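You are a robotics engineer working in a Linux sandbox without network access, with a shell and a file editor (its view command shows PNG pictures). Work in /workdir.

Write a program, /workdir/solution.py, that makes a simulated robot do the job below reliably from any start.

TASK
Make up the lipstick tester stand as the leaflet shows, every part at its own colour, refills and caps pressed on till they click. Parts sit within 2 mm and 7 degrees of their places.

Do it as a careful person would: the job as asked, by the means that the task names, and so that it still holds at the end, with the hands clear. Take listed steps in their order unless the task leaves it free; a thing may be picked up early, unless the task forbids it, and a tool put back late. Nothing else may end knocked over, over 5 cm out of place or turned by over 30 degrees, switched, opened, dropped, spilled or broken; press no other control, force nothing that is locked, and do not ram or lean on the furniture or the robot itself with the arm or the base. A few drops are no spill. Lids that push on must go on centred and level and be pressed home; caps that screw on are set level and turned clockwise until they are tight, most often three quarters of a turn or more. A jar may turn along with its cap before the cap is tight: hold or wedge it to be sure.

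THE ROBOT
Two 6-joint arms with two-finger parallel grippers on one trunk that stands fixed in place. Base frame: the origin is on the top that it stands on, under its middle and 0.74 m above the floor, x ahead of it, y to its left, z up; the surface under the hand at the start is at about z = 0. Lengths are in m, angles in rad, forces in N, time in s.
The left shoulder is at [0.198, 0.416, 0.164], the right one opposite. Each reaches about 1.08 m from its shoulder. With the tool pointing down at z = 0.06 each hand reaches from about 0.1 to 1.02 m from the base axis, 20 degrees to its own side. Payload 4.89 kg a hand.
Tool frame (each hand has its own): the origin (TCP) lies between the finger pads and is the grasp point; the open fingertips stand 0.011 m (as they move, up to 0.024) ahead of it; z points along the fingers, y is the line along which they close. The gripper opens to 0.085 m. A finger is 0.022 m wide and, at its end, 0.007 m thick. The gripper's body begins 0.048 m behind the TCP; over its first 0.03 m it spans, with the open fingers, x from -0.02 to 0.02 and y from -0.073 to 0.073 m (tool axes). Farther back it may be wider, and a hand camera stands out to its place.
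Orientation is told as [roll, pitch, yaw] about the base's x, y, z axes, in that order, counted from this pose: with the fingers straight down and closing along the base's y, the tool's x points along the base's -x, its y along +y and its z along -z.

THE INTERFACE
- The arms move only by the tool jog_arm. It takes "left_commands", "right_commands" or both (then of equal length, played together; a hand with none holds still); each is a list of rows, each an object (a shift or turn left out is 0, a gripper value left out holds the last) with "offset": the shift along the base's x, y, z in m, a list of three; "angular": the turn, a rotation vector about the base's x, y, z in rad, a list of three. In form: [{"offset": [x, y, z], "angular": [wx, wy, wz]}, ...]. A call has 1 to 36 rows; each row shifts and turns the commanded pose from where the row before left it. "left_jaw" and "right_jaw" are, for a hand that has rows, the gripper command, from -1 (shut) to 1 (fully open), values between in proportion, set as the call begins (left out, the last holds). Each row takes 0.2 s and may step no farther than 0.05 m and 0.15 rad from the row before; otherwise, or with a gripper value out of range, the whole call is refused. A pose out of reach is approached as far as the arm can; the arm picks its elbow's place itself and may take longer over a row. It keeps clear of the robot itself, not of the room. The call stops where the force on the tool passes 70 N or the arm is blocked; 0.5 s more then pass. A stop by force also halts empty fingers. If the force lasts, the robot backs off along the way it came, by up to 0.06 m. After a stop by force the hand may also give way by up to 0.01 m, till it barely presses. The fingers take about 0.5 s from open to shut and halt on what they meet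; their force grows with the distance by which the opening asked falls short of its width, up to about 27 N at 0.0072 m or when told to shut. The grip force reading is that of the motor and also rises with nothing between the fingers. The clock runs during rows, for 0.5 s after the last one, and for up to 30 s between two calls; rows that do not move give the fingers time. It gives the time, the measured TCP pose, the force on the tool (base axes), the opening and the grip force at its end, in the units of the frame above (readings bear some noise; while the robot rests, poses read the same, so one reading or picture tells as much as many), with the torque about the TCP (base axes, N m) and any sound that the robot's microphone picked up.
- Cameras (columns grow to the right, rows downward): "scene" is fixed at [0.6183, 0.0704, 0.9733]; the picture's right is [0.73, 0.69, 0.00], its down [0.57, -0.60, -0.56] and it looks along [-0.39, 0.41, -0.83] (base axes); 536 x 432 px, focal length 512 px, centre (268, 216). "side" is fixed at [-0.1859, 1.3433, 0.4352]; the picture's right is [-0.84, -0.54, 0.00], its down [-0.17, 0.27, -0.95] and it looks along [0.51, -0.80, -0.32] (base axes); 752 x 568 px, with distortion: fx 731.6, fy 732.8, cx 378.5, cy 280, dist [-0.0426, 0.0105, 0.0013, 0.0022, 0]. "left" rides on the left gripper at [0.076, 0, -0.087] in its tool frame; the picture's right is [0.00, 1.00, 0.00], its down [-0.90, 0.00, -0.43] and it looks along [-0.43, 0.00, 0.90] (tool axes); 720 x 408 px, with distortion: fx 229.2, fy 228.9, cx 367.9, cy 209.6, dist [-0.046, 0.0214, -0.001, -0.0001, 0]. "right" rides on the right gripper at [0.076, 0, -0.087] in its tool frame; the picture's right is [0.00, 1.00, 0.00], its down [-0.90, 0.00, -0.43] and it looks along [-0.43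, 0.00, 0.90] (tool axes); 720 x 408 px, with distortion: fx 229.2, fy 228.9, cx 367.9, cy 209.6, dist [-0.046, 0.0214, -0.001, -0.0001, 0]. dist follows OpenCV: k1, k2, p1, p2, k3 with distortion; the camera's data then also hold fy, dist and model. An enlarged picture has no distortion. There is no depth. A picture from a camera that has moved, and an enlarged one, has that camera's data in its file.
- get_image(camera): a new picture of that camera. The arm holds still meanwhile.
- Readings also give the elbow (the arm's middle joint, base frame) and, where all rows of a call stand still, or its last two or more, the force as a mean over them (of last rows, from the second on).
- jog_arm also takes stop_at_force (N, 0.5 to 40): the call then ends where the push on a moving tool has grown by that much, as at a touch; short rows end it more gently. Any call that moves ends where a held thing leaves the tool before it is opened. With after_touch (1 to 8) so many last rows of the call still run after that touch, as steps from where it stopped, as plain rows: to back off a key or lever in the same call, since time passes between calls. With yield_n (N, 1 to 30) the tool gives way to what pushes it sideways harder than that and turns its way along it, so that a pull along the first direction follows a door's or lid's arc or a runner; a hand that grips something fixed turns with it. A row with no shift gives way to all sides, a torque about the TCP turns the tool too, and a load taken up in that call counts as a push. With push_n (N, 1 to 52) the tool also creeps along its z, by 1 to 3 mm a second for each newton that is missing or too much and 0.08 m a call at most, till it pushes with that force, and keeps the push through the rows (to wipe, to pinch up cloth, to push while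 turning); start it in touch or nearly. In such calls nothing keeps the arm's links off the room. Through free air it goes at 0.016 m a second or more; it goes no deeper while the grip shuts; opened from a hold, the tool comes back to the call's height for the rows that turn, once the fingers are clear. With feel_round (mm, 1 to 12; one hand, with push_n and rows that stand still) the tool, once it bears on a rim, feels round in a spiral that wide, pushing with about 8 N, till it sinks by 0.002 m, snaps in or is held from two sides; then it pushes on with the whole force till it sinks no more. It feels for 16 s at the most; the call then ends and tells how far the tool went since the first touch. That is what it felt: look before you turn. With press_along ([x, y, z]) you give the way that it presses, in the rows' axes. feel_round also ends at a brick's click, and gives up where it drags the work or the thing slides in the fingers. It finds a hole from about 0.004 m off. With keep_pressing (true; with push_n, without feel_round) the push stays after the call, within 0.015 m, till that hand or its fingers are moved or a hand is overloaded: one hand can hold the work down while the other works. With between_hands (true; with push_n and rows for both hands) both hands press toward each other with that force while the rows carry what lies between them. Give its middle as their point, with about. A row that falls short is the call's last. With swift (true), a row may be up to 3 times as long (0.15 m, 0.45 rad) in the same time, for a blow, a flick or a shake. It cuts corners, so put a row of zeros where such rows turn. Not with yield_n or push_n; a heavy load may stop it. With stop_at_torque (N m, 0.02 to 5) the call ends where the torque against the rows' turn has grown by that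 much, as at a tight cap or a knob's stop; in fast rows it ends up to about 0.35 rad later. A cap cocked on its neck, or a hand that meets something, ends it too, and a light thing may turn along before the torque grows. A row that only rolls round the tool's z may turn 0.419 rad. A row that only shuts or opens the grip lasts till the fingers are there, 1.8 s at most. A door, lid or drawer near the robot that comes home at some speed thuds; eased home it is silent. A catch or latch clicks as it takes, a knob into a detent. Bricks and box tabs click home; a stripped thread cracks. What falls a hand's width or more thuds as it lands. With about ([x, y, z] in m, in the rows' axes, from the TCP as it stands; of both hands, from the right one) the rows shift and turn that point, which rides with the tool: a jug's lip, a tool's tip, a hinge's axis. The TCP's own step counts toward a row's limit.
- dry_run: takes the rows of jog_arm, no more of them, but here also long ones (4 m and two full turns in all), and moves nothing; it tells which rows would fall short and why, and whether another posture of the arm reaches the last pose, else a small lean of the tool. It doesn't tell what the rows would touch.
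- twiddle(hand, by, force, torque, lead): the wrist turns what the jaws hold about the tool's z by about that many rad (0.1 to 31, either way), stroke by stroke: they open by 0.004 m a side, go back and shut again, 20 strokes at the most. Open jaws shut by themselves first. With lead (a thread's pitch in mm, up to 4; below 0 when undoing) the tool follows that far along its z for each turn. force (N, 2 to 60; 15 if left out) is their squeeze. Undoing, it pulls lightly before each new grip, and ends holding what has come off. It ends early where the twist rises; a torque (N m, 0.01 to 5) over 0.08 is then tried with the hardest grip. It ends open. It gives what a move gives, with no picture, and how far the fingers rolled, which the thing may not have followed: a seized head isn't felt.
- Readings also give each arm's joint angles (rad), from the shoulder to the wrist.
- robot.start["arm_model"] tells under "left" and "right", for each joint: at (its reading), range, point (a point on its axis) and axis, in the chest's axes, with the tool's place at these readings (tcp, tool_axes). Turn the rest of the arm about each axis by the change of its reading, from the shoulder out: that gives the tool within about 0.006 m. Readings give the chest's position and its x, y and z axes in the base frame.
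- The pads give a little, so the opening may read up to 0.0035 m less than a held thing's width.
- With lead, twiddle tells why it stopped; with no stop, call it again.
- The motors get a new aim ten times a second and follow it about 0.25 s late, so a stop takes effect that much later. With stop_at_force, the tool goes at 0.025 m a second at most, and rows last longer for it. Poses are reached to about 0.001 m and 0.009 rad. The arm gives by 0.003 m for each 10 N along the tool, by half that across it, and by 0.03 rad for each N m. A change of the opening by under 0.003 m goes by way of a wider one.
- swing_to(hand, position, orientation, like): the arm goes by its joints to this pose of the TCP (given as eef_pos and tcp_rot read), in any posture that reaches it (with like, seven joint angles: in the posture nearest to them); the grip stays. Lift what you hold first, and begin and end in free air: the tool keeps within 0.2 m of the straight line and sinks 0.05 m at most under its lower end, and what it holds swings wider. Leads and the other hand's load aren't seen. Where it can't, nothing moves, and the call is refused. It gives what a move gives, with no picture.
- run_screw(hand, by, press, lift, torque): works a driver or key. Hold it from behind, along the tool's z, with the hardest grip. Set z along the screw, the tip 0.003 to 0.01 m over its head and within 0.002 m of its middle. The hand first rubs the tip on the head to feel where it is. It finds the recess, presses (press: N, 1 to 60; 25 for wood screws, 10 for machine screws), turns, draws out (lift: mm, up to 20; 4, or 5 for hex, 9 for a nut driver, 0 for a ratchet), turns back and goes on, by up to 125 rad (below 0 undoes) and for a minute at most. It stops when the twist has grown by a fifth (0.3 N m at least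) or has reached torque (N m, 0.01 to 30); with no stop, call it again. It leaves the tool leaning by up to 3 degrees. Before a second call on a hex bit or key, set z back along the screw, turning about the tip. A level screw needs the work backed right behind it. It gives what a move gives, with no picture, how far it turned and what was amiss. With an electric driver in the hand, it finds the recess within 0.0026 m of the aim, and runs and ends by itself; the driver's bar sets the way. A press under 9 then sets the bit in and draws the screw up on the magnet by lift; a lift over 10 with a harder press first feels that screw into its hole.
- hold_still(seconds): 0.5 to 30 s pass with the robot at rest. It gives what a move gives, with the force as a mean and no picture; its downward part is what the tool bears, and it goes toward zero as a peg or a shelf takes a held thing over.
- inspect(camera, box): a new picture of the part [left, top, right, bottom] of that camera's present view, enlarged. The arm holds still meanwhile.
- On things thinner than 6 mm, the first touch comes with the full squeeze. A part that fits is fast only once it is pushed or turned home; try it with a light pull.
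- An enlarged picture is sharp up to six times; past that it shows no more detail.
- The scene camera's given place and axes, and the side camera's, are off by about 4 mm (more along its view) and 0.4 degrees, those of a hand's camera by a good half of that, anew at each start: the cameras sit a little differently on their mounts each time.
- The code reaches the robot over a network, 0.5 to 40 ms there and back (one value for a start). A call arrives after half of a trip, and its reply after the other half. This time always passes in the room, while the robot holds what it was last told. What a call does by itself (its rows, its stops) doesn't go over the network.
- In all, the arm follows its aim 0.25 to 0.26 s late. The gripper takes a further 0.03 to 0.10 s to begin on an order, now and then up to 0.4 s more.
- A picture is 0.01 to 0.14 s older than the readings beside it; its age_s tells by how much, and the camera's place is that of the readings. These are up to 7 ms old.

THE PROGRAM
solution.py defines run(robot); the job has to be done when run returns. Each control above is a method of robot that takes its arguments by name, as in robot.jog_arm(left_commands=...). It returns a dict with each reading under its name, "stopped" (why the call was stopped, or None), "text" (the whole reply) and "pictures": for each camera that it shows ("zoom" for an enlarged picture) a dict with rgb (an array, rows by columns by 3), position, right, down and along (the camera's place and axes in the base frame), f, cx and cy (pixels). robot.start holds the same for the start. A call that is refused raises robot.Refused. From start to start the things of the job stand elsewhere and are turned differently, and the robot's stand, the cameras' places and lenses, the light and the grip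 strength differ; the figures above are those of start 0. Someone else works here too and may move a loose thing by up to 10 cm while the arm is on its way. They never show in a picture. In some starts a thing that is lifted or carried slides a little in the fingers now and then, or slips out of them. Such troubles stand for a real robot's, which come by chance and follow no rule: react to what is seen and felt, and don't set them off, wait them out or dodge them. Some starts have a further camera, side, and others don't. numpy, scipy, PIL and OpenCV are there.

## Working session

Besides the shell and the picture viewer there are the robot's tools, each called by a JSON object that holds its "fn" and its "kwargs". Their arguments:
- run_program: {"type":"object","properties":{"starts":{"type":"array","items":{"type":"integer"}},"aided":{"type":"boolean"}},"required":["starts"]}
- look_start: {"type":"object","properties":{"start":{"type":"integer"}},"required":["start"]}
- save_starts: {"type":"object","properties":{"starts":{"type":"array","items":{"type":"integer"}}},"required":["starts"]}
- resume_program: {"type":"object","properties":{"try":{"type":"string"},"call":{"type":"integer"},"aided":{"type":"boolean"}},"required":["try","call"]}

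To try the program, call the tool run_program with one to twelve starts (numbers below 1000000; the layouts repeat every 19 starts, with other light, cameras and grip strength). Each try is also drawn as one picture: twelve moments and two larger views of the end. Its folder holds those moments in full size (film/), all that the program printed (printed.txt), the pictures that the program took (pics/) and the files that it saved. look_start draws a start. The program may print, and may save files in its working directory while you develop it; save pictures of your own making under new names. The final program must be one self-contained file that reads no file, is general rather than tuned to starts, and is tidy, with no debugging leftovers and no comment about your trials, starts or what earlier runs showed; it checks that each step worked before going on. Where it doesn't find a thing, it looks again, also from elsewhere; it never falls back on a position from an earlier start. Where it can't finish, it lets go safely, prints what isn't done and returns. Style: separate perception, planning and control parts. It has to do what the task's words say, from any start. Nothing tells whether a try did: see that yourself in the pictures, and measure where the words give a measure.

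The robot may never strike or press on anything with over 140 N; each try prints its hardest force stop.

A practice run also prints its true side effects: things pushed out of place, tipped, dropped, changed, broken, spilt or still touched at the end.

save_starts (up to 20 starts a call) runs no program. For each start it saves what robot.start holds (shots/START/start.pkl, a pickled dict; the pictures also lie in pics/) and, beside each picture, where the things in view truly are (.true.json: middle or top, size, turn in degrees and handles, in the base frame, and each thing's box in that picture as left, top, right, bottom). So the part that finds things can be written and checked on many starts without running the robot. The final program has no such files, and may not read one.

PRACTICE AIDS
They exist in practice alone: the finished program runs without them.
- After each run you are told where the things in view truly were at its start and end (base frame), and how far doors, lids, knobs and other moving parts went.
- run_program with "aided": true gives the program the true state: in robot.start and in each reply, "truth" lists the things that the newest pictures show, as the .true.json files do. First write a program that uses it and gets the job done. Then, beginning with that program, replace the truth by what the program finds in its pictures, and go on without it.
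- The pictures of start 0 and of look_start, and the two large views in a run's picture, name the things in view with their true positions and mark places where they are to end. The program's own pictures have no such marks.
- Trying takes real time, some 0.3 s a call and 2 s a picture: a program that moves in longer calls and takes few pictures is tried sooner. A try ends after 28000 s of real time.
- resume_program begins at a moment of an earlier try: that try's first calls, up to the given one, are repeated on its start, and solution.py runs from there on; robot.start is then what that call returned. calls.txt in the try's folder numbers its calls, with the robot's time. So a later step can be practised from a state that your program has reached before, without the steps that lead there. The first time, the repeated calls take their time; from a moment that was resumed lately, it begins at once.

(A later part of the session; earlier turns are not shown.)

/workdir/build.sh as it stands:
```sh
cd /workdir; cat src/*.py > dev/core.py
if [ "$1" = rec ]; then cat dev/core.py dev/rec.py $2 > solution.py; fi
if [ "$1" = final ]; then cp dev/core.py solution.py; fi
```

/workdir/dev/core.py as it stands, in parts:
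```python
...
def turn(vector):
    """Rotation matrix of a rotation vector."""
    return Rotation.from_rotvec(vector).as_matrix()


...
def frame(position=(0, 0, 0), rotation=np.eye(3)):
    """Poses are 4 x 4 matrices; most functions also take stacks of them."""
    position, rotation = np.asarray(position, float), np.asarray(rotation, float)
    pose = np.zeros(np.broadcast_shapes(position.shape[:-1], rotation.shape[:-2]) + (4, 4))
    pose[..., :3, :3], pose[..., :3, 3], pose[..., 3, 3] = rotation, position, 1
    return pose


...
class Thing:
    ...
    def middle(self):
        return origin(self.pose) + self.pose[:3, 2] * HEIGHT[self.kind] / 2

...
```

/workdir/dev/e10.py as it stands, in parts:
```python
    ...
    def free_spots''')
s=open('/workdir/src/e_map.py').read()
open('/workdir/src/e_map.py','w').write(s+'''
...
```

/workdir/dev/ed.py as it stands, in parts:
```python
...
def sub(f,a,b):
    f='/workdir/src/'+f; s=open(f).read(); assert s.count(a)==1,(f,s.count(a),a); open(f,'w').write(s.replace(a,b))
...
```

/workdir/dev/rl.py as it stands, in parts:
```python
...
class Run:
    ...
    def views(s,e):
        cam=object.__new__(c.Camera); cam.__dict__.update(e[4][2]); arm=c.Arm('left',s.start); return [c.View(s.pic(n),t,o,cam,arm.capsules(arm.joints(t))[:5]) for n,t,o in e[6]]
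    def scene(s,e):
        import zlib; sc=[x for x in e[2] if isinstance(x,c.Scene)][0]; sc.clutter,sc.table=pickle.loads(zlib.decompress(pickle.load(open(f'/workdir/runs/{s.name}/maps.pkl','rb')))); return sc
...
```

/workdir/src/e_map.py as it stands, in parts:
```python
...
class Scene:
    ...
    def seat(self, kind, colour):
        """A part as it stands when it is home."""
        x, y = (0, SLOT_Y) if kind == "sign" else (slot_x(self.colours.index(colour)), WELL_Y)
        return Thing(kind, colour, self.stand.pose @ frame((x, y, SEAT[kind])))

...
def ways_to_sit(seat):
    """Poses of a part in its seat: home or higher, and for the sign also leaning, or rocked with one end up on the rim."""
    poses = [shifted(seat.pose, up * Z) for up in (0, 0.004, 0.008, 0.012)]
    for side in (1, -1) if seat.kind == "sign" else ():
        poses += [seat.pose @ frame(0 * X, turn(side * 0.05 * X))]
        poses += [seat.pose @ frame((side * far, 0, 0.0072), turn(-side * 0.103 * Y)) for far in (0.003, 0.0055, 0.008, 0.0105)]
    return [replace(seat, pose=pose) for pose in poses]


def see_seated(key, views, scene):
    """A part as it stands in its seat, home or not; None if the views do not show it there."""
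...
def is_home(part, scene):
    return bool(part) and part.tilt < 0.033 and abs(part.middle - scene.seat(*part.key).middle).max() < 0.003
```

```bash
cd /workdir && cat src/h_job.py
```

```text
SURVEY_RINGS = ((0.30, 0.24, np.linspace(110, -85, 8)), (0.48, 0.30, np.linspace(-72, 75, 7)))
FAR_RING = (0.70, 0.30, (-48, -62))
PRESSES = (5, 12, 17, 24)
MOST_SETBACKS = 9


class NoHold(Trouble):
    """The fingers cannot get at a part."""


class Job:
    """The steps of the leaflet, each checked by eye and by feel."""

    def __init__(self, robot):
        self.hand, self.idle = Hand(robot, "left"), Hand(robot, "right")
        self.faults = (Trouble, robot.Refused, ValueError, IndexError, cv2.error)
        self.scene, self.others = None, TRUNK
        self.held, self.in_hand = None, None
        self.lost, self.setbacks, self.doubts, self.moves = set(), Counter(), Counter(), Counter()

    # ----- Looking

    def park_idle_arm(self):
        """Raises the right arm out of the left one's way."""
        last = np.r_[PARKED, self.idle.q[5]]
        first = np.r_[self.idle.q[0], last[1:3], last[2] + 0.6, last[4:]]
        self.idle.swing(*self.idle.arm.links(np.array([first, last]))["pose"])
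        self.others = TRUNK + self.idle.arm.capsules(self.idle.q)

    def ring_views(self, ring, earlier=()):
        """Views from a circle round the arm's base, as far as it lies over the table and can be reached."""
        reach, height, azimuths = ring
        views = []
        for azimuth in np.radians(azimuths):
            pose = survey_pose(self.hand.arm.base, reach, azimuth, height)
            below = origin(pose) * (1, 1, 0) + circle(0.08, 12)
            if self.scene:
                if not self.scene.table[footprint(below)].any() or not self.try_to_go(pose):
                    continue
            elif not earlier or max(view.sample("table", below).mean() for view in earlier) > 0.2:
                self.hand.swing(pose)
            else:
                continue
            views.append(self.hand.view())
        return views

    def views_of(self, thing, count, height, zoom=False):
        """Views of a thing from several sides."""
        poses = self.planner(thing.key).viewpoints(thing, self.hand.opening, self.hand.q, count, height, self.load())
        return [self.hand.view(thing.corners if zoom else None) for pose in poses if self.try_to_go(pose)]

    def first_survey(self):
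        """Finds the stand, the parts and the clutter, and calibrates the camera on the stand."""
        camera, base = self.hand.camera, self.hand.arm.base
        views = self.ring_views(SURVEY_RINGS[0])
        camera.balance(views)
        views += self.ring_views(SURVEY_RINGS[1], views)
        stand, colours = find_stand(views)
        if not stand:
            views += self.ring_views(FAR_RING, views)
            stand, colours = find_stand(views)
        if not stand:
            raise Trouble("the stand is not to be seen")
        stand = calibrate(camera, stand, best_views(views, stand.middle, 6))
        self.scene = survey_scene(views, stand, colours, [base, self.idle.arm.base])
        places = [(part.middle - base)[:2] for part in self.scene.loose.values()]
        if len(places) < sum(map(len, STEPS)) or any(norm(place) > 0.56 and place[1] < 0 for place in places):
            views += self.ring_views(FAR_RING)
            self.scene = survey_scene(views, stand, colours, [base, self.idle.arm.base])
        close = self.views_of(stand, 3, 0.17, zoom=True)
        if all(see_stand(view, self.scene) for view in close):
            self.scene.stand = calibrate(camera, stand, close + best_views(views, stand.middle, 3))
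        else:
            self.find_stand_again()

    def find_stand_again(self):
        """Looks down on the stand; tells whether it has moved."""
        last = self.scene.stand
        for count in (1, 3):
            stand = locate_stand(self.views_of(last, count, 0.24), self.scene)
            if stand:
                self.scene.stand = stand
                self.scene.stand = see_stand(self.hand.view(stand.corners), self.scene, self.held and self.carried) or stand
                return norm(stand.corners - last.corners).max() > 0.003
        raise Trouble("the stand is not to be seen")

    def finds(self, key, views, enough):
        """Notes the loose parts that some views show; tells whether this one is among them."""
        if len(views) < 2:
            return False
        found = [part for part in find_parts(views, self.scene)
                 if (part.score > enough if part.key == key else self.scene.is_news(part) and shown_whole(part, views))]
        self.scene.note(found)
        return any(part.key == key for part in found)

    def finds_at(self, key, spot):
        """Looks closely at a place; tells whether this part is there."""
        if key == SIGN:
            views = self.views_of(spot, 4, 0.17, zoom=spot.score > 0.5)
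            part = len(views) > 1 and find_fallen_sign(views, self.scene, spot.middle)
        else:
            views = self.views_of(spot, 3, 0.125, zoom=True)
            part = len(views) > 1 and key[0] == "cap" and find_upturned_cap(key[1], views, self.scene, spot.middle)
        if part and part.score > 0.55:
            self.scene.note([part])
            return True
        return key != SIGN and self.finds(key, views, 0.3)

    def search(self, key):
        """Looks for a part round where it was, then all over the table, and closely at all that may be it."""
        scene, last = self.scene, self.scene.loose.get(key)
        for everywhere in (False, True) if last else (True,):
            views = sum(map(self.ring_views, (*SURVEY_RINGS, FAR_RING)), []) if everywhere else self.views_of(last, 4, 0.2)
            if len(views) < 2:
                continue
            scene.stand = locate_stand(views, scene) or scene.stand
            if key[0] == "refill":
                scene.note_rack(find_rack(views))
            if self.finds(key, views, 0.55):
                return
            if key != SIGN and (everywhere or norm(last.middle - scene.seat(*key).middle) < 0.1):
                seated = see_seated(key, self.stand_views(), scene)
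                if seated:
                    return scene.note([seated])
            for spot in leads(key, views, scene)[:3]:
                if self.finds_at(key, spot):
                    return scene.searched.clear()
                scene.searched.append(spot)
            if everywhere and self.finds(key, views, 0.25):
                return
        del scene.searched[:-6]
        raise Trouble("a part is not to be seen")

    def stand_views(self):
        """Close views of the stand and of all that is in it."""
        views = self.views_of(replace(self.scene.stand, kind="display"), 3, 0.19, zoom=True)
        seen = [see_stand(view, self.scene) for view in views]
        if not views or not all(seen):
            self.find_stand_again()
            return self.views_of(replace(self.scene.stand, kind="display"), 3, 0.19, zoom=True)
        self.scene.stand = fit_edges(self.scene.stand, views, "xyw", self.scene.fixtures()[1:])
        return views

    def review(self):
        """Looks whether all that was seated is still home; what is not has to be done again."""
        views, good = self.stand_views(), True
        for key in self.scene.topmost():
            seen = see_seated(key, views, self.scene)
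            if not is_home(seen, self.scene) and self.doubts[key, "review"] < 2:
                self.doubts[key, "review"] += 1
                self.scene.loose[key] = seen or self.scene.seat(*key)
                self.scene.seated.remove(key)
                self.lost |= set() if seen else {key}
                good = False
        return good

    # ----- Moving

    def planner(self, key=None):
        return Planner(self.hand.arm, self.others, self.scene, key or (self.held.key if self.held else None))

    @property
    def carried(self):
        """The held part where it is now."""
        return replace(self.held, pose=self.hand.pose @ self.in_hand)

    def load(self):
        return load_points(self.carried, self.hand.pose) if self.held else None

    def try_to_go(self, goal):
        """Travels to a tool pose, if there is a free way."""
        legs = self.planner().route(self.hand.aim, goal, self.hand.opening, self.load())
        if legs:
            arrived = self.hand.travel(legs)
            self.check_grip()
            if not arrived:
                raise Trouble("the arm did not get where it was sent")
        return bool(legs)

    def go(self, goal):
        if not self.try_to_go(goal):
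            raise Trouble("there is no free way")

    def check_grip(self):
        """Notes where a part left the fingers, if it has."""
        if self.held and not fills(self.hand.opening, self.carried, self.hand.pose):
            part, self.held = self.carried, None
            self.scene.loose[part.key] = replace(part, pose=shifted(part.pose, -part.corners[:, 2].min() * Z))
            raise Trouble("the part is not in the fingers")

    def doubt(self, part, why):
        """Gives up an attempt over a doubtful picture; after two of them, a part that searches keep finding is trusted."""
        self.doubts[part.key, why] += 1
        if self.doubts[part.key, why] <= 2 or part.score < 0.45:
            if part.score < 0.45:
                self.scene.rejected.append(part)
            raise Trouble(why)
        return part

    # ----- Handling

    def approach(self, key, homeward):
        """Brings the open fingers before a loose part; gives the part, the tool's pose for the grip, and the plan's last word."""
        hand, part, views, examined = self.hand, self.scene.loose[key], [], key == SIGN
        for _ in range(5):
            planner = self.planner(key)
            if self.scene.over_seat(part):
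                seat = self.scene.seat(*key)
                part = replace(part, pose=shifted(nearest_like(seat, part.pose), (origin(part.pose) - origin(seat.pose)) * Z))
                plan = planner.pressing(part, hand.q)
            else:
                plan = planner.transfer(part, hand.q, 8.0 * self.moves[key], homeward)[1]
            if plan is None:
                raise NoHold("there is no way to take the part")
            pose, hold, direct = plan
            if abs(hand.opening - hold.opening) > 0.002:
                hand.set_opening(hold.opening)
            if self.scene.over_seat(part) or not posture(part):
                self.go(backed(pose, HOVER))
                return part, pose, direct
            in_sight = planner.sight(backed(pose, HOVER)[None], part)[0] > 0.6
            lookouts = [] if in_sight else planner.viewpoints(part, hand.opening, hand.q, 1, 0.125)
            self.go(lookouts[0] if lookouts else backed(pose, HOVER))
            views.append(hand.view(None if key == SIGN else part.corners))
            seen = see_loose(part, views[-1], self.scene, views[:-1]) or self.doubt(part, "the part is not where it was")
            self.scene.note([replace(seen, score=part.score)])
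            if seen.score < 0.6 and not examined:
                examined = True
                self.finds_at(key, seen)
            elif norm(seen.middle - part.middle) < 0.005 and norm(rotvec(axes(seen.pose) @ axes(part.pose).T)) < 0.15:
                if lookouts:
                    self.go(backed(pose, HOVER))
                return self.scene.loose[key], seen.pose @ np.linalg.inv(part.pose) @ pose, direct
            part = self.scene.loose[key]
        raise Trouble("the part does not hold still")

    def grip(self, part, pose):
        """Closes the fingers on a part and sees how it sits in them; backs off if anything is amiss."""
        hand, opening = self.hand, self.hand.opening
        hand.shift_to(backed(pose, HOVER - 0.01), SLOW)
        try:
            if not hand.shift_to(backed(pose, 0.008), SLOW, stop_at_force=4) or not hand.shift_to(pose, 2 * CREEP, stop_at_force=4):
                if norm(origin(hand.pose) - origin(pose)) > 0.004:
                    raise Trouble("the fingers met something")
            hand.set_opening(0)
            if not fills(hand.opening, part, hand.pose):
                raise Trouble("the fingers did not close on the part")
            in_sight = posture(part) and self.planner(part.key).sight(hand.pose[None], part)[0] > 0.6
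            part = clamped(part, hand.pose, hand.opening)
            if in_sight:
                part = see_gripped(part, hand.view(part.corners)) or self.doubt(part, "the part is not seen in the fingers")
            self.held, self.in_hand = part, np.linalg.inv(hand.pose) @ part.pose
        except Trouble:
            hand.set_opening(opening)
            hand.shift_to(backed(pose, HOVER), SLOW)
            raise

    def look_at_held(self, view):
        seen = see_held(self.carried, view) or self.carried
        self.in_hand = np.linalg.inv(view.tool) @ seen.pose

    def let_go(self, lift):
        """Opens the fingers a little and draws them straight up, or straight back if one is under the part."""
        self.scene.loose[self.held.key] = self.carried
        self.lost.discard(self.held.key)
        self.hand.set_opening(max(self.hand.opening, span(self.carried, self.hand.pose)) + AJAR)
        self.held = None
        way = Z if abs(self.hand.aim[2, 1]) < 0.5 else -self.hand.aim[:3, 2]
        self.hand.shift_to(shifted(self.hand.aim, 0.015 * way), SLOW)
        self.hand.shift_to(shifted(self.hand.aim, (lift - 0.015) * way), GENTLE)

    def set_down(self):
        """Stands or lays the held part on a free spot of the table, or else puts it back where it was."""
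        goal = self.held.pose
        if self.held.kind != "sign":
            cost, spot = self.planner().setting_down(self.carried, np.linalg.inv(self.in_hand), self.hand.q)
            goal = spot if np.isfinite(cost) else goal
        self.moves[self.held.key] += 1
        self.go(shifted(goal, 0.04 * Z) @ np.linalg.inv(self.in_hand))
        self.look_at_held(self.hand.view(self.carried.corners))
        pose, part = goal @ np.linalg.inv(self.in_hand), replace(self.held, pose=goal)
        if self.hand.shift_to(shifted(pose, 0.008 * Z), SLOW, stop_at_force=3):
            self.hand.shift_to(shifted(pose, -0.004 * Z), CREEP, stop_at_force=2)
        self.let_go(0.04)
        self.scene.note([part])

    def line_up(self):
        """Brings the held part just over its seat; gives the tool's pose with the part home."""
        hand, kind, key = self.hand, self.held.kind, self.held.key
        goal, stand_checked = None, False
        for _ in range(8):
            hold = np.linalg.inv(self.in_hand)
            if goal is None:
                (cost, goal), height = self.planner().fitting(self.held, hold, hand.q), SAFE_HEIGHT
                if not np.isfinite(cost):
                    raise Trouble("the part cannot go home in this hold")
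            pose = shifted(goal, (height - SEAT[kind]) * Z) @ hold
            if height == SAFE_HEIGHT:
                self.go(pose)
            else:
                hand.shift_to(frame(origin(pose) * (1, 1, 0) + origin(hand.aim)[2] * Z, axes(pose)), SLOW)
                hand.shift_to(pose, SLOW, stop_at_force=4)
                self.check_grip()
            view = hand.view(np.concatenate([self.carried.corners, swatch_middles(self.scene.stand.pose)]))
            self.look_at_held(view)
            if key == SIGN and height == SAFE_HEIGHT:
                self.in_hand = np.linalg.inv(view.tool) @ by_its_end(self.carried, view).pose
            stand = see_stand(view, self.scene, self.carried)
            if not stand_checked and (stand is None or stand is self.scene.stand and height == SAFE_HEIGHT):
                stand_checked, goal = not self.find_stand_again(), None
                continue
            self.scene.stand = stand or self.scene.stand
            goal = nearest_like(self.scene.seat(*key), self.carried.pose)
            change = np.linalg.inv(pose) @ shifted(goal, (height - SEAT[kind]) * Z) @ np.linalg.inv(self.in_hand)
            if norm(origin(change)) > 0.006 or norm(rotvec(axes(change))) > 0.08:
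                goal = None
            elif height == SAFE_HEIGHT:
                height = MOUTH[kind] + 0.008
            else:
                hand.shift_to(shifted(goal, (MOUTH[kind] + 0.003 - SEAT[kind]) * Z) @ np.linalg.inv(self.in_hand), 2 * CREEP)
                return goal @ np.linalg.inv(self.in_hand)
        raise Trouble("the part does not line up")

    def press_home(self, home):
        """Lowers the held part into its seat and presses until it is home or clicks; tells whether it did."""
        hand, snaps, felt_round = self.hand, self.held.kind in ("refill", "cap"), self.held.kind == "sign"
        hand.clicked, presses = False, list(PRESSES)
        while presses:
            touched = not hand.shift_to(shifted(home, -0.008 * Z), CREEP, stop_at_force=presses.pop(0))
            self.check_grip()
            short = origin(hand.pose)[2] - origin(home)[2]
            if not touched or hand.clicked and snaps or short < 0.003 and not snaps:
                return touched or hand.clicked
            if short > 0.008:
                if felt_round:
                    return False
                felt_round = True
                hand.feel_round()
                self.check_grip()
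                home = frame(origin(hand.pose) * (1, 1, 0) + origin(home)[2] * Z, axes(home))
                presses = list(PRESSES)
            elif not snaps and len(presses) < len(PRESSES) - 1:
                return True
        return True

    def release(self):
        """Lets go of a part in its seat, and sees that it is home."""
        key, scene = self.held.key, self.scene
        self.let_go(0.05 if key[0] in ("cap", "sign") else SAFE_HEIGHT - SEAT[key[0]] - 0.03)
        view = self.hand.view(np.concatenate([scene.seat(*key).corners, swatch_middles(scene.stand.pose)]))
        scene.stand = see_stand(view, scene, scene.seat(*key)) or scene.stand
        seen = see_seated(key, [view], scene)
        if not is_home(seen, scene):
            seen = see_seated(key, self.stand_views(), scene)
        if not is_home(seen, scene) and self.doubts[key, "release"] < 2:
            self.doubts[key, "release"] += 1
            if seen is None:
                self.lost.add(key)
                raise Trouble("the part is not in its seat")
            return scene.note([seen])
        scene.seated.add(key)
        del scene.loose[key]

    def take(self, key, homeward=True):
        """Finds a part and grips it; tells whether it can go home in this hold."""
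        if key in self.lost or key not in self.scene.loose:
            self.search(key)
        self.lost.add(key)
        part, pose, direct = self.approach(key, homeward)
        self.grip(part, pose)
        return direct

    def lift(self, height):
        self.hand.shift_to(shifted(self.hand.aim, height * Z), SLOW)
        self.check_grip()

    def make_room(self, key):
        """Moves the loose neighbour that keeps the fingers from a part."""
        other = self.planner(key).blocker(self.scene.loose[key], self.hand.q)
        if not other:
            raise Trouble("there is no way to take the part")
        self.setbacks[key] += 1
        self.take(other.key, homeward=False)
        self.lift(rise(self.held))
        self.set_down()

    def slide_sign(self):
        """Slides the fallen sign toward the table's edge; the last stretch comes only after a fresh look."""
        hand, sign, planner = self.hand, self.scene.loose[SIGN], self.planner(SIGN)
        path = planner.slide_path(sign, hand.q)
        tools = [] if path is None else planner.dragging(sign, path if len(path) < 11 else path[:-5])
        if len(tools) < 2:
            raise Trouble("there is no way to take the sign")
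        self.moves[SIGN] += 1
        hand.set_opening(FULL_OPENING)
        self.go(shifted(tools[0], 0.04 * Z))
        hand.shift_to(shifted(tools[0], -0.008 * Z), SLOW, stop_at_force=3)
        hand.drag(shifted(tools[1:], (origin(hand.aim) - origin(tools[0]))[2] * Z))
        self.scene.loose[SIGN] = replace(sign, pose=path[len(tools) - 1])

    def bring_home(self, key):
        """One attempt: takes a part, and either presses it home or puts it where it can be taken better."""
        try:
            direct = self.take(key)
        except NoHold:
            return self.slide_sign() if key == SIGN else self.make_room(key)
        if self.scene.over_seat(self.held):
            self.press_home(shifted(self.hand.aim, (SEAT[key[0]] - origin(self.held.pose)[2]) * Z))
            return self.release()
        self.lift(rise(self.held))
        if not direct:
            return self.set_down()
        for last_try in (False, True):
            if self.press_home(self.line_up()) or key == SIGN and last_try:
                return self.release()
            self.lift(MOUTH[key[0]] + 0.02 - origin(self.carried.pose)[2])
        self.set_down()
        self.review()
        raise Trouble("the part does not go in")

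    def empty_hand(self):
        """After a trouble: puts down what the fingers still hold."""
        for _ in range(2):
            with contextlib.suppress(*self.faults):
                if self.held:
                    self.set_down()
        if self.held:
            self.hand.shift_to(shifted(self.hand.aim, -self.carried.corners[:, 2].min() * Z), SLOW, stop_at_force=3)
            self.let_go(0.06)

    def stand_back(self):
        """Takes the hand up, clear of everything."""
        with contextlib.suppress(*self.faults):
            if self.scene and not self.views_of(self.scene.stand, 1, 0.24):
                self.lift(0.05)

    def work(self):
        self.park_idle_arm()
        self.first_survey()
        while True:
            key = next_part(self.scene, self.hand.arm.base, self.setbacks)
            if key is None and self.review() or self.setbacks[key] + self.moves[key] // 2 >= MOST_SETBACKS:
                return
            try:
                if key:
                    self.bring_home(key)
            except self.faults:
                self.setbacks[key] += 1
                self.empty_hand()


def run(robot):
    job = Job(robot)
    try:
        job.work()
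    except job.faults as fault:
        print("Stopped:", fault)
    job.stand_back()
    undone = [" ".join(key[::-1]).strip() for step in STEPS for key in step if not job.scene or key not in job.scene.seated]
    print("Not done: " + ", ".join(undone) if undone else "The tester stand is made up.")
```

```bash
cd /workdir && cat src/g_hand.py && cat dev/t6.py dev/t7.py dev/ed.py dev/rl.py dev/rec.py
```

```text
# ======================================================================================
# Control
# ======================================================================================

FAST, GENTLE, SLOW, CREEP = 0.045, 0.02, 0.005, 0.001
PARKED = np.array([0.5, 0.0, 1.05, 2.62, np.pi / 2])


class Trouble(Exception):
    """A step did not go as planned; the robot has to look again."""


class Hand:
    """One arm with its gripper and its camera."""

    def __init__(self, robot, name):
        self.robot, self.name, self.arm = robot, name, Arm(name, robot.start)
        self.reply, self.clicked = robot.start, False
        self.aim = self.pose
        self.camera = Camera(robot.start["pictures"][name], self.pose)

    @property
    def pose(self):
        return frame(self.reply[self.name + "_eef_pos"], Rotation.from_euler("xyz", self.reply[self.name + "_tcp_rot"]).as_matrix() @ DOWN)

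    @property
    def q(self):
        return np.array(self.reply[self.name + "_joint angles"])[Arm.JOINTS]

    @property
    def opening(self):
        return self.reply[self.name + "_gripper_width"]

    @property
    def force(self):
        return np.array(self.reply[self.name + "_force"])

    def play(self, rows, **options):
        """Runs rows of jog_arm; tells whether they ran to their end."""
        for first in range(0, len(rows), 36):
            try:
                self.reply = self.robot.jog_arm(**{self.name + "_commands": rows[first:first + 36]}, **options)
            except self.robot.Refused as refusal:
                self.aim = self.pose
                raise Trouble("a move was refused") from refusal
            self.clicked |= any(sound in str(self.reply.get("heard")) for sound in ("snap", "click"))
            if self.reply["stopped"] or any("out of reach" in key for key in self.reply):
                self.aim = self.pose
                return False
        return True

    def rows_along(self, path, step):
        """Rows of even length that lead from the present aim through the poses of a path."""
        poses = np.concatenate([self.aim[None], path])
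        shifts, turns = np.diff(origin(poses), axis=0), rotvec(axes(poses[1:]) @ np.swapaxes(axes(poses[:-1]), 1, 2))
        done = np.r_[0, np.cumsum(np.maximum(norm(shifts) / step, norm(turns) / min(0.14, 0.03 + 4 * step)) + 1e-9)]
        at = np.interp(np.linspace(0, done[-1], int(done[-1]) + 2), done, np.arange(len(poses)))
        leg = np.minimum(at.astype(int), len(path) - 1)
        share = (at - leg)[:, None]
        places, rotations = origin(poses[leg]) + share * shifts[leg], turn(share * turns[leg]) @ axes(poses[leg])
        self.aim = path[-1]
        return [{"offset": shift.tolist(), "angular": spin.tolist()}
                for shift, spin in zip(np.diff(places, axis=0), rotvec(rotations[1:] @ np.swapaxes(rotations[:-1], 1, 2)))]

    def travel(self, legs):
        """Moves through free air, gently on the legs up and down and fast across; tells whether it arrived."""
        rows = []
        for k, leg in enumerate(legs):
            rows += self.rows_along(leg, FAST if k == 1 else GENTLE) + [{}]
        miss = norm(origin(self.pose) - origin(self.aim)) if self.play(rows) else np.inf
        if miss > 0.003:
            self.aim = self.pose
        return miss < 0.012

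    def swing(self, *goals):
        """Moves through free air by the joints."""
        stops = self.arm.joints(np.array([self.aim, *goals]))
        path = self.arm.links(np.concatenate([np.linspace(a, b, 30)[1:] for a, b in zip(stops, stops[1:])]))["pose"]
        return self.play(self.rows_along(path, FAST) + [{}])

    def shift_to(self, goal, step, **options):
        """Moves straight to a pose, and learns from where the tool ends how it follows its aim."""
        arrived = self.play(self.rows_along(goal[None], step), **options)
        miss = origin(self.pose) - origin(goal)
        if arrived and step <= SLOW and norm(self.force) < 4:
            self.aim = frame(origin(goal) + (0.3 if norm(miss) < 0.003 else 1) * miss, axes(self.pose))
        return arrived

    def feel_round(self):
        """With the held part bearing on a rim, feels round for the hole."""
        self.play([{}] * 3, push_n=8, feel_round=5, press_along=[0, 0, -1])
        self.aim = self.pose

    def drag(self, path):
        """Leads the tool through some poses while it presses down on what lies under it, and lifts it off."""
        self.play([{}] * 3 + self.rows_along(path, 2 * SLOW), push_n=14, press_along=[0, 0, -1], stop_at_force=25)
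        self.play([{"offset": [0, 0, GENTLE]}] * 2 + [{}])
        self.aim = self.pose

    def set_opening(self, opening):
        self.play([{}, {}], **{self.name + "_jaw": float(np.clip(2 * opening / FULL_OPENING - 1, -1, 1))})

    def view(self, points=None):
        """A new picture: the whole one, or enlarged round some points of the room."""
        if points is None:
            picture = self.robot.get_image(camera=self.name)["pictures"][self.name]
        else:
            picture = self.robot.inspect(camera=self.name, box=self.box_round(points))["pictures"]["zoom"]
        return View(picture, self.pose, self.opening, self.camera, self.arm.capsules(self.q)[:5])

    def box_round(self, points):
        picture = self.robot.start["pictures"][self.name]
        size = np.array(picture["rgb"].shape[1::-1])
        inside = carry(np.linalg.inv(self.pose), points) - CAMERA_EYE
        seen = inside @ self.camera.mount
        pixels = picture["f"] * seen[:, :2] / np.maximum(seen[:, 2:], 0.02) + (picture["cx"], picture["cy"])
        low, high = np.clip(pixels.min(0) - 14, 0, size), np.clip(pixels.max(0) + 14, 0, size)
        half = size / 2 * np.clip(((high - low) / size).max(), 0.33, 0.95)
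        middle = np.clip((low + high) / 2, half, size - half)
        return [int(v) for v in np.r_[middle - half, middle + half]]
import sys,os; sys.path.insert(0,'/workdir/dev')
from rl import *
for d in sorted(glob.glob('/workdir/runs/02[4-6]_*')):
    name=os.path.basename(d)
    R=Run(name); out=[]
    for e in R.events:
        if e[0]=='see_seated' and e[2][0]==c.SIGN and len(e[6])>1:
            sc=R.scene(e); vs=R.views(e); s=c.see_seated(c.SIGN,vs,sc); T=e[5]['cream header sign']
            seat=sc.seat(*c.SIGN); others=[o for o in sc.fixtures() if o.key!=c.SIGN]
            moves = np.r_[c.freedoms(seat, "xyz"), [0.001 * np.r_[seat.pose[:3, 1], -2 * seat.pose[:3, 0] / 0.1]]]
            f=[c.fit_edges(st,vs,moves,others,stiffness=(20,20,0,0.3)).score for st in c.ways_to_sit(seat)]
            out.append('%d %s true t%d z%.3f | flat %.2f rocked %.2f'%(e[1],s and 's%.2f t%.1f z%.4f home %s'%(s.score,np.degrees(s.tilt),s.middle[2],c.is_home(s,sc)),T['tilt'],T['centre'][2],max(f[:5]+f[9:10]),max(f[5:9]+f[10:])))
    for o in out: print(name,o)
import sys,os; sys.path.insert(0,'/workdir/dev')
from rl import *
R=Run(sys.argv[1])
e=R.ev('see_seated',int(sys.argv[2]))[0]
sc=R.scene(e); vs=R.views(e); seat=sc.seat(*c.SIGN); others=[o for o in sc.fixtures() if o.key!=c.SIGN]
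moves = np.r_[c.freedoms(seat, "xyz"), [0.001 * np.r_[seat.pose[:3, 1], -2 * seat.pose[:3, 0] / 0.1]]]
F=[]
for st in c.ways_to_sit(seat)[:5]+c.ways_to_sit(seat)[9:10]:
    for f in (c.fit_edges(st,vs,moves,others,stiffness=(20,20,0,0.3)),c.fit_edges(st,vs,'xyzts',others,(0.003,0.002,0.001,0.0007))):
        rel=np.linalg.inv(seat.pose)@f.pose; F.append(f)
        print(e[1],'%.2f'%f.score,np.round(1e3*c.origin(rel),1),np.round(np.degrees(c.rotvec(c.axes(rel))),1))
f=max(F[::2],key=lambda f:f.score)
mont([overlay(v,[f],others) for v in vs],'/workdir/v/a.png',2,w=600)
import re
def sub(f,a,b):
    f='/workdir/src/'+f; s=open(f).read(); assert s.count(a)==1,(f,s.count(a),a); open(f,'w').write(s.replace(a,b))
def block(f,start,end,new):
    """Replaces from the text `start` up to (not including) the text `end` (None: end of file)."""
    f='/workdir/src/'+f; s=open(f).read(); assert s.count(start)==1,(f,s.count(start),start); i=s.index(start); j=len(s) if end is None else s.index(end,i+1)
    open(f,'w').write(s[:i]+new+s[j:])
import sys,pickle,cv2,glob,numpy as np
sys.path.insert(0,'/workdir'); sys.path.insert(0,'/workdir/dev')
import core as c
from lib import overlay,tname,mont
def unplain(x):
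    if isinstance(x,tuple) and len(x)==2 and x[0] in('Thing','Scene') and isinstance(x[1],dict):
        f={k:unplain(v) for k,v in x[1].items()}; o=object.__new__(getattr(c,x[0])); o.__dict__.update(f); return o
    if isinstance(x,dict): return {k:unplain(v) for k,v in x.items()}
    return type(x)(unplain(v) for v in x) if isinstance(x,(list,tuple)) else x
def decode(p): return cv2.imread(p['file'])[...,::-1].copy() if 'file' in p else cv2.imdecode(p['rgb'],1)
class Run:
    def __init__(s,name):
        s.name=name
        d=pickle.load(open(glob.glob(f'/workdir/runs/{name}*/rec.pkl')[0] if not name[-1].isdigit() else f'/workdir/runs/{name}/rec.pkl','rb')); s.calls,s.start=d['calls'],d['start']; s.events=unplain(d['events'])
        F=sorted(glob.glob(f'/workdir/runs/{name}/pics/*.png'),key=lambda f:int(f.split('/')[-1].split('_')[0])); F=[f for f in F if not f.split('/')[-1].startswith('000')]
        P=[p for _,_,r in s.calls for p in r['pictures'].values()]
        if len(F)==len(P):
            for f,p in zip(F,P): p['file']=f
    def pic(s,n,cam=None):
        P=s.calls[n-1][2]['pictures']; p=dict(P[cam] if cam else list(P.values())[0]); p['rgb']=decode(p); return p
    def view(s,e):
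        cam=object.__new__(c.Camera); cam.__dict__.update(e[4][2]); return c.View(s.pic(e[1]),e[4][0],e[4][1],cam)
    def views(s,e):
        cam=object.__new__(c.Camera); cam.__dict__.update(e[4][2]); arm=c.Arm('left',s.start); return [c.View(s.pic(n),t,o,cam,arm.capsules(arm.joints(t))[:5]) for n,t,o in e[6]]
    def scene(s,e):
        import zlib; sc=[x for x in e[2] if isinstance(x,c.Scene)][0]; sc.clutter,sc.table=pickle.loads(zlib.decompress(pickle.load(open(f'/workdir/runs/{s.name}/maps.pkl','rb')))); return sc
    def ev(s,name,n=None): return [e for e in s.events if e[0]==name and (n is None or e[1]==n)]
class Done(Exception): pass
class Fake:
    """Plays the recorded replies back, whatever is asked."""
    def __init__(s,R,upto): s.R,s.n,s.upto,s.start=R,0,upto,R.start
    class Refused(Exception): pass
    def __getattr__(s,name):
        def call(**k):
            if s.n>=s.upto: raise Done()
            n,_,r=s.R.calls[s.n]; s.n+=1
            if n!=name: raise Done('diverged at %d: %s/%s'%(s.n,name,n))
            return dict(r,pictures={a:dict(p,rgb=decode(p)) for a,p in r['pictures'].items()})
        return call
def replay(name,upto,mod=c):
    R=Run(name); job=mod.Job(Fake(R,upto))
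    try: job.work()
    except (Done,mod.Trouble) as e: print("done",e)
    return R,job


# ---- practice recorder
import pickle, time as _time, traceback
LOG, CALLS, TRUTH, EVENTS = [], [], {}, []
def _tn(t): return {'case':'%s lipstick case','cap':'%s-topped cap','refill':'%s lipstick refill','sign':'%scream header sign','stand':'%sblack tester stand'}[t.kind]%t.colour
def _f(v, k=1000, d=1): return '(' + ' '.join(('%.' + str(d) + 'f') % (k * x) for x in v) + ')'
def _log(*a, loud=False):
    line = '#%d %.0fs ' % (len(CALLS), next((x[2]['time'] for x in CALLS[::-1] if 'time' in x[2]), 0)) + ' '.join(map(str, a)); LOG.append(line)
    if loud: print(line)
class _Rec:
    def __init__(self, robot): self.robot, self.start, self.Refused = robot, robot.start, robot.Refused
    def __getattr__(self, name):
        def call(**k):
            r = getattr(self.robot, name)(**k); s = dict(r)
            s['pictures'] = {c: dict(p, rgb=cv2.imencode('.jpg', p['rgb'], [cv2.IMWRITE_JPEG_QUALITY, 98, cv2.IMWRITE_JPEG_SAMPLING_FACTOR, cv2.IMWRITE_JPEG_SAMPLING_FACTOR_444])[1]) for c, p in (r.get('pictures') or {}).items()}
            CALLS.append((name, k, s))
            for t in r.get('truth', []) or []: TRUTH[t['name']] = t
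            if name == 'jog_arm' and (r['stopped'] or r.get('heard') or 'stop_at_force' in k or 'push_n' in k):
                _log('  jog', {a: b for a, b in k.items() if 'commands' not in a}, _f(r['left_eef_pos']), 'F', _f(r['left_force'], 1), 'w%.1f' % (1e3 * r['left_gripper_width']), r.get('heard') or '', (r['stopped'] or '').replace('stopped in row', 'STOP').replace('(left hand): ', '').replace('the force on the tool changed by as much as was asked', 'touch').split(';')[0][:110], [x for x in r if ' ' in x and 'joint' not in x and 'chest' not in x and 'stop' not in x] or '')
            return r
        return call
def _err(t):
    T = TRUTH.get(_tn(t))
    return 'err ' + _f(t.middle - T['centre']) + ' tilt %.0f/%d' % (np.degrees(t.tilt), T['tilt']) if T else ''
def _watch(name, show):
    fn = globals()[name]
    def w(*a, **k):
        r = fn(*a, **k); _log(' ', name, show(r, *a))
        views = [x for y in a for x in (y if isinstance(y, list) else [y]) if isinstance(x, View)]
        if views:
            EVENTS.append((name, len(CALLS), [replace(x, clutter=None, table=None, loose=dict(x.loose), seated=set(x.seated), rejected=list(x.rejected)) if isinstance(x, Scene) else None if isinstance(x, (View, list)) else x for x in a],
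                       r, (views[0].tool, views[0].opening, dict(vars(views[0].camera))), dict(TRUTH), [(v.call, v.tool, v.opening) for v in views]))
        return r
    globals()[name] = w
_vinit = View.__init__
def _vi(self, *a): _vinit(self, *a); self.call = len(CALLS)
View.__init__ = _vi
def _d(r, t): return 'None' if r is None else '%s s%.2f d%s a%s %s' % (r.name, r.score, _f(r.middle - t.middle), _f(rotvec(axes(r.pose) @ axes(t.pose).T), 57.3), _err(r))
for n in ('see_loose', 'see_held', 'see_gripped'): _watch(n, lambda r, p, *a: _d(r, p))
_watch('see_stand', lambda r, v, s, *a: 'same' if r is s.stand else _d(r, s.stand)); _watch('locate_stand', lambda r, v, s: _d(r, s.stand))
_watch('see_seated', lambda r, k, v, s: '%d %s' % (len(v), _d(r, s.seat(*k))))
_ps = lambda ps: '; '.join('%s %.2f %s' % (p.name, p.score, _err(p) or _f(p.middle, 1, 3) + ' t%.0f' % np.degrees(p.tilt)) for p in ps if p)
_watch('find_parts', lambda r, *a: _ps(r)); _watch('find_sign', lambda r, *a: _ps([r])); _watch('find_fallen_sign', lambda r, v, *a: '%d views ' % len(v) + _ps([r]) + (' at ' + _f(r.middle, 1, 3) + ' up %.0f' % np.degrees(bearing(r.pose[:3, 2])) if r else ''))
def _method(cls, name, show=None, loud=False):
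    fn = getattr(cls, name)
    def w(self, *a, **k):
        if not show: _log(name, [x for x in a if isinstance(x, tuple)] or '', loud=loud)
        r = fn(self, *a, **k)
        if show: _log(' ', name, show(self, r, *a))
        return r
    setattr(cls, name, w)
for n in ('bring_home', 'line_up', 'press_home', 'release', 'review', 'stand_views', 'find_stand_again', 'set_down', 'search', 'slide_sign', 'make_room'): _method(Job, n)
_method(Hand, 'feel_round', loud=True)
_method(Planner, 'transfer', lambda s, r, p, *a: 'c%.1f' % r[0] + (' lean %.0f doubt %.1f direct %s' % (r[1][1].lean, r[1][1].doubt, r[1][2]) if r[1] else ''))
def _surveyed(s, r):
    import zlib; pickle.dump(zlib.compress(pickle.dumps((s.scene.clutter, s.scene.table))), open('maps.pkl', 'wb'))
    return 'cam %s %s' % (_f(s.hand.camera.offset - s.hand.camera.told), _f(s.hand.camera.twist))
_method(Job, 'first_survey', _surveyed)
def _tinit(self, *a): Exception.__init__(self, *a); _log('TROUBLE', *a, loud=sum('TROUBLE' in l for l in LOG) < 5)
Trouble.__init__ = _tinit
_run = run
def run(robot):
    t0 = _time.process_time()
    try: _run(_Rec(robot))
    except Exception: print(traceback.format_exc()[-900:])
    finally:
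        import resource; _log('end cpu %.0f rss %d' % (_time.process_time() - t0, resource.getrusage(0).ru_maxrss // 1024), loud=True); open('log.txt', 'w').write('\n'.join(LOG) + '\n')
        def plain(x):
            if isinstance(x, (Thing, Scene)): return (type(x).__name__, {k: plain(v) for k, v in vars(x).items()})
            if isinstance(x, dict): return {k: plain(v) for k, v in x.items()}
            return type(x)(plain(v) for v in x) if isinstance(x, (list, tuple)) else x
        pickle.dump(dict(calls=CALLS, events=plain(EVENTS), start=dict(robot.start)), open('rec.pkl', 'wb'))
_watch('leads', lambda r, k, v, s: ' '.join(_f(origin(x.pose)[:2], 1, 3) for x in r[:6]) + ' | true ' + str([(TRUTH[n]['centre'], TRUTH[n]['tilt']) for n in TRUTH if n == _tn(Thing(*k, None))]))

_eh = Job.empty_hand
def _empty(self):
    import sys
    if not isinstance(sys.exc_info()[1], Trouble) or sys.exc_info()[1].__cause__: _log('FAULT', traceback.format_exc()[-700:], loud=True)
    _eh(self)
Job.empty_hand = _empty
```

```bash
cd /workdir && python3 - <<'E'
import sys; sys.path.insert(0,'dev')
from ed import *
sub('e_map.py',"poses += [seat.pose @ frame(0 * X, turn(side * 0.05 * X))]","poses += [seat.pose @ frame(0 * X, turn(side * lean * X)) for lean in (0.02, 0.04, 0.06)]")
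E
sh build.sh; cat > dev/t6.py <<'E'
import sys,os; sys.path.insert(0,'/workdir/dev')
from rl import *
for d in sorted(glob.glob('/workdir/runs/'+sys.argv[1]+'_*')):
    name=os.path.basename(d)
    R=Run(name); out=[]
    for e in R.events:
        if e[0]=='see_seated' and e[2][0]==c.SIGN and len(e[6])>1:
            try: sc=R.scene(e)
            except FileNotFoundError: sc=[x for x in e[2] if isinstance(x,c.Scene)][0]
            vs=R.views(e); s=c.see_seated(c.SIGN,vs,sc); T=e[5]['cream header sign']
            out.append('%d %s true t%d z%.3f'%(e[1],s and 's%.2f t%.1f z%.4f home %s'%(s.score,np.degrees(s.tilt),s.middle[2],c.is_home(s,sc)),T['tilt'],T['centre'][2]))
    for o in out: print(name,o)
E
OMP_NUM_THREADS=1 python3 dev/t6.py '02[4-8]'
```

```text
024_start110 464 s0.77 t3.9 z0.0608 home False true t4 z0.062
024_start110 482 s0.81 t0.0 z0.0612 home True true t0 z0.062
024_start110 488 s0.78 t0.1 z0.0618 home True true t0 z0.062
024_start111 312 s0.81 t3.8 z0.0618 home False true t4 z0.062
024_start111 330 s0.74 t0.1 z0.0622 home True true t0 z0.062
024_start111 336 s0.87 t0.0 z0.0626 home True true t0 z0.062
024_start114 433 s0.89 t3.7 z0.0619 home False true t4 z0.062
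024_start114 451 s0.94 t2.8 z0.0619 home False true t3 z0.062
024_start114 469 s0.92 t0.1 z0.0617 home True true t0 z0.062
024_start114 475 s0.91 t0.1 z0.0618 home True true t0 z0.062
024_start116 332 s0.92 t3.7 z0.0622 home False true t4 z0.062
024_start116 350 s0.93 t0.2 z0.0623 home True true t0 z0.062
024_start116 356 s0.89 t0.2 z0.0621 home True true t0 z0.062
024_start117 326 s0.93 t3.9 z0.0625 home False true t4 z0.062
024_start117 344 s0.92 t0.3 z0.0625 home True true t0 z0.062
024_start117 350 s0.84 t0.5 z0.0628 home True true t0 z0.062
025_start118 317 s0.87 t0.3 z0.0626 home True true t0 z0.062
025_start118 323 s0.86 t0.1 z0.0633 home True true t0 z0.062
025_start119 315 s0.83 t0.1 z0.0611 home True true t0 z0.062
025_start119 321 s0.86 t0.0 z0.0623 home True true t0 z0.062
025_start121 330 s0.90 t0.2 z0.0625 home True true t0 z0.062
025_start121 336 s0.92 t0.0 z0.0621 home True true t0 z0.062
025_start122 356 s0.85 t0.1 z0.0625 home True true t0 z0.062
025_start122 362 s0.92 t0.1 z0.0626 home True true t0 z0.062
025_start123 318 s0.70 t0.3 z0.0631 home True true t0 z0.062
025_start123 324 s0.83 t0.3 z0.0624 home True true t0 z0.062
025_start124 331 s0.85 t0.0 z0.0620 home True true t0 z0.062
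025_start124 337 s0.85 t0.2 z0.0617 home True true t0 z0.062
025_start125 355 s0.88 t0.1 z0.0620 home True true t0 z0.062
025_start125 361 s0.83 t0.2 z0.0629 home True true t0 z0.062
025_start126 355 s0.87 t0.0 z0.0627 home True true t0 z0.062
025_start126 361 s0.79 t0.2 z0.0627 home True true t0 z0.062
025_start127 384 s0.87 t0.2 z0.0627 home True true t0 z0.062
025_start127 390 s0.81 t0.2 z0.0624 home True true t0 z0.062
026_start128 329 s0.81 t5.9 z0.0687 home False true t6 z0.069
026_start128 335 s0.85 t5.9 z0.0699 home False true t6 z0.069
026_start129 340 s0.82 t0.0 z0.0617 home True true t0 z0.062
026_start129 346 s0.88 t0.0 z0.0619 home True true t0 z0.062
026_start130 337 s0.91 t0.3 z0.0625 home True true t0 z0.062
026_start130 343 s0.88 t0.1 z0.0623 home True true t0 z0.062
026_start131 344 s0.79 t0.2 z0.0629 home True true t0 z0.062
026_start131 350 s0.69 t0.1 z0.0625 home True true t0 z0.062
026_start133 334 s0.85 t0.1 z0.0627 home True true t0 z0.062
026_start133 340 s0.85 t0.2 z0.0624 home True true t0 z0.062
026_start135 324 s0.90 t0.0 z0.0628 home True true t0 z0.062
026_start135 330 s0.87 t0.2 z0.0626 home True true t0 z0.062
026_start136 323 s0.80 t0.1 z0.0625 home True true t0 z0.062
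026_start136 329 s0.78 t0.2 z0.0634 home True true t0 z0.062
026_start139 340 s0.75 t0.1 z0.0617 home True true t0 z0.062
026_start139 346 s0.75 t0.2 z0.0615 home True true t0 z0.062
027_start132 221 s0.85 t5.9 z0.0704 home False true t6 z0.069
027_start132 254 s0.87 t0.1 z0.0618 home True true t0 z0.062
027_start132 260 s0.83 t0.2 z0.0619 home True true t0 z0.062
028_start132 230 s0.89 t1.8 z0.0632 home True true t2 z0.062
028_start132 265 s0.89 t0.1 z0.0619 home True true t0 z0.062
028_start132 271 s0.86 t0.1 z0.0618 home True true t0 z0.062
```

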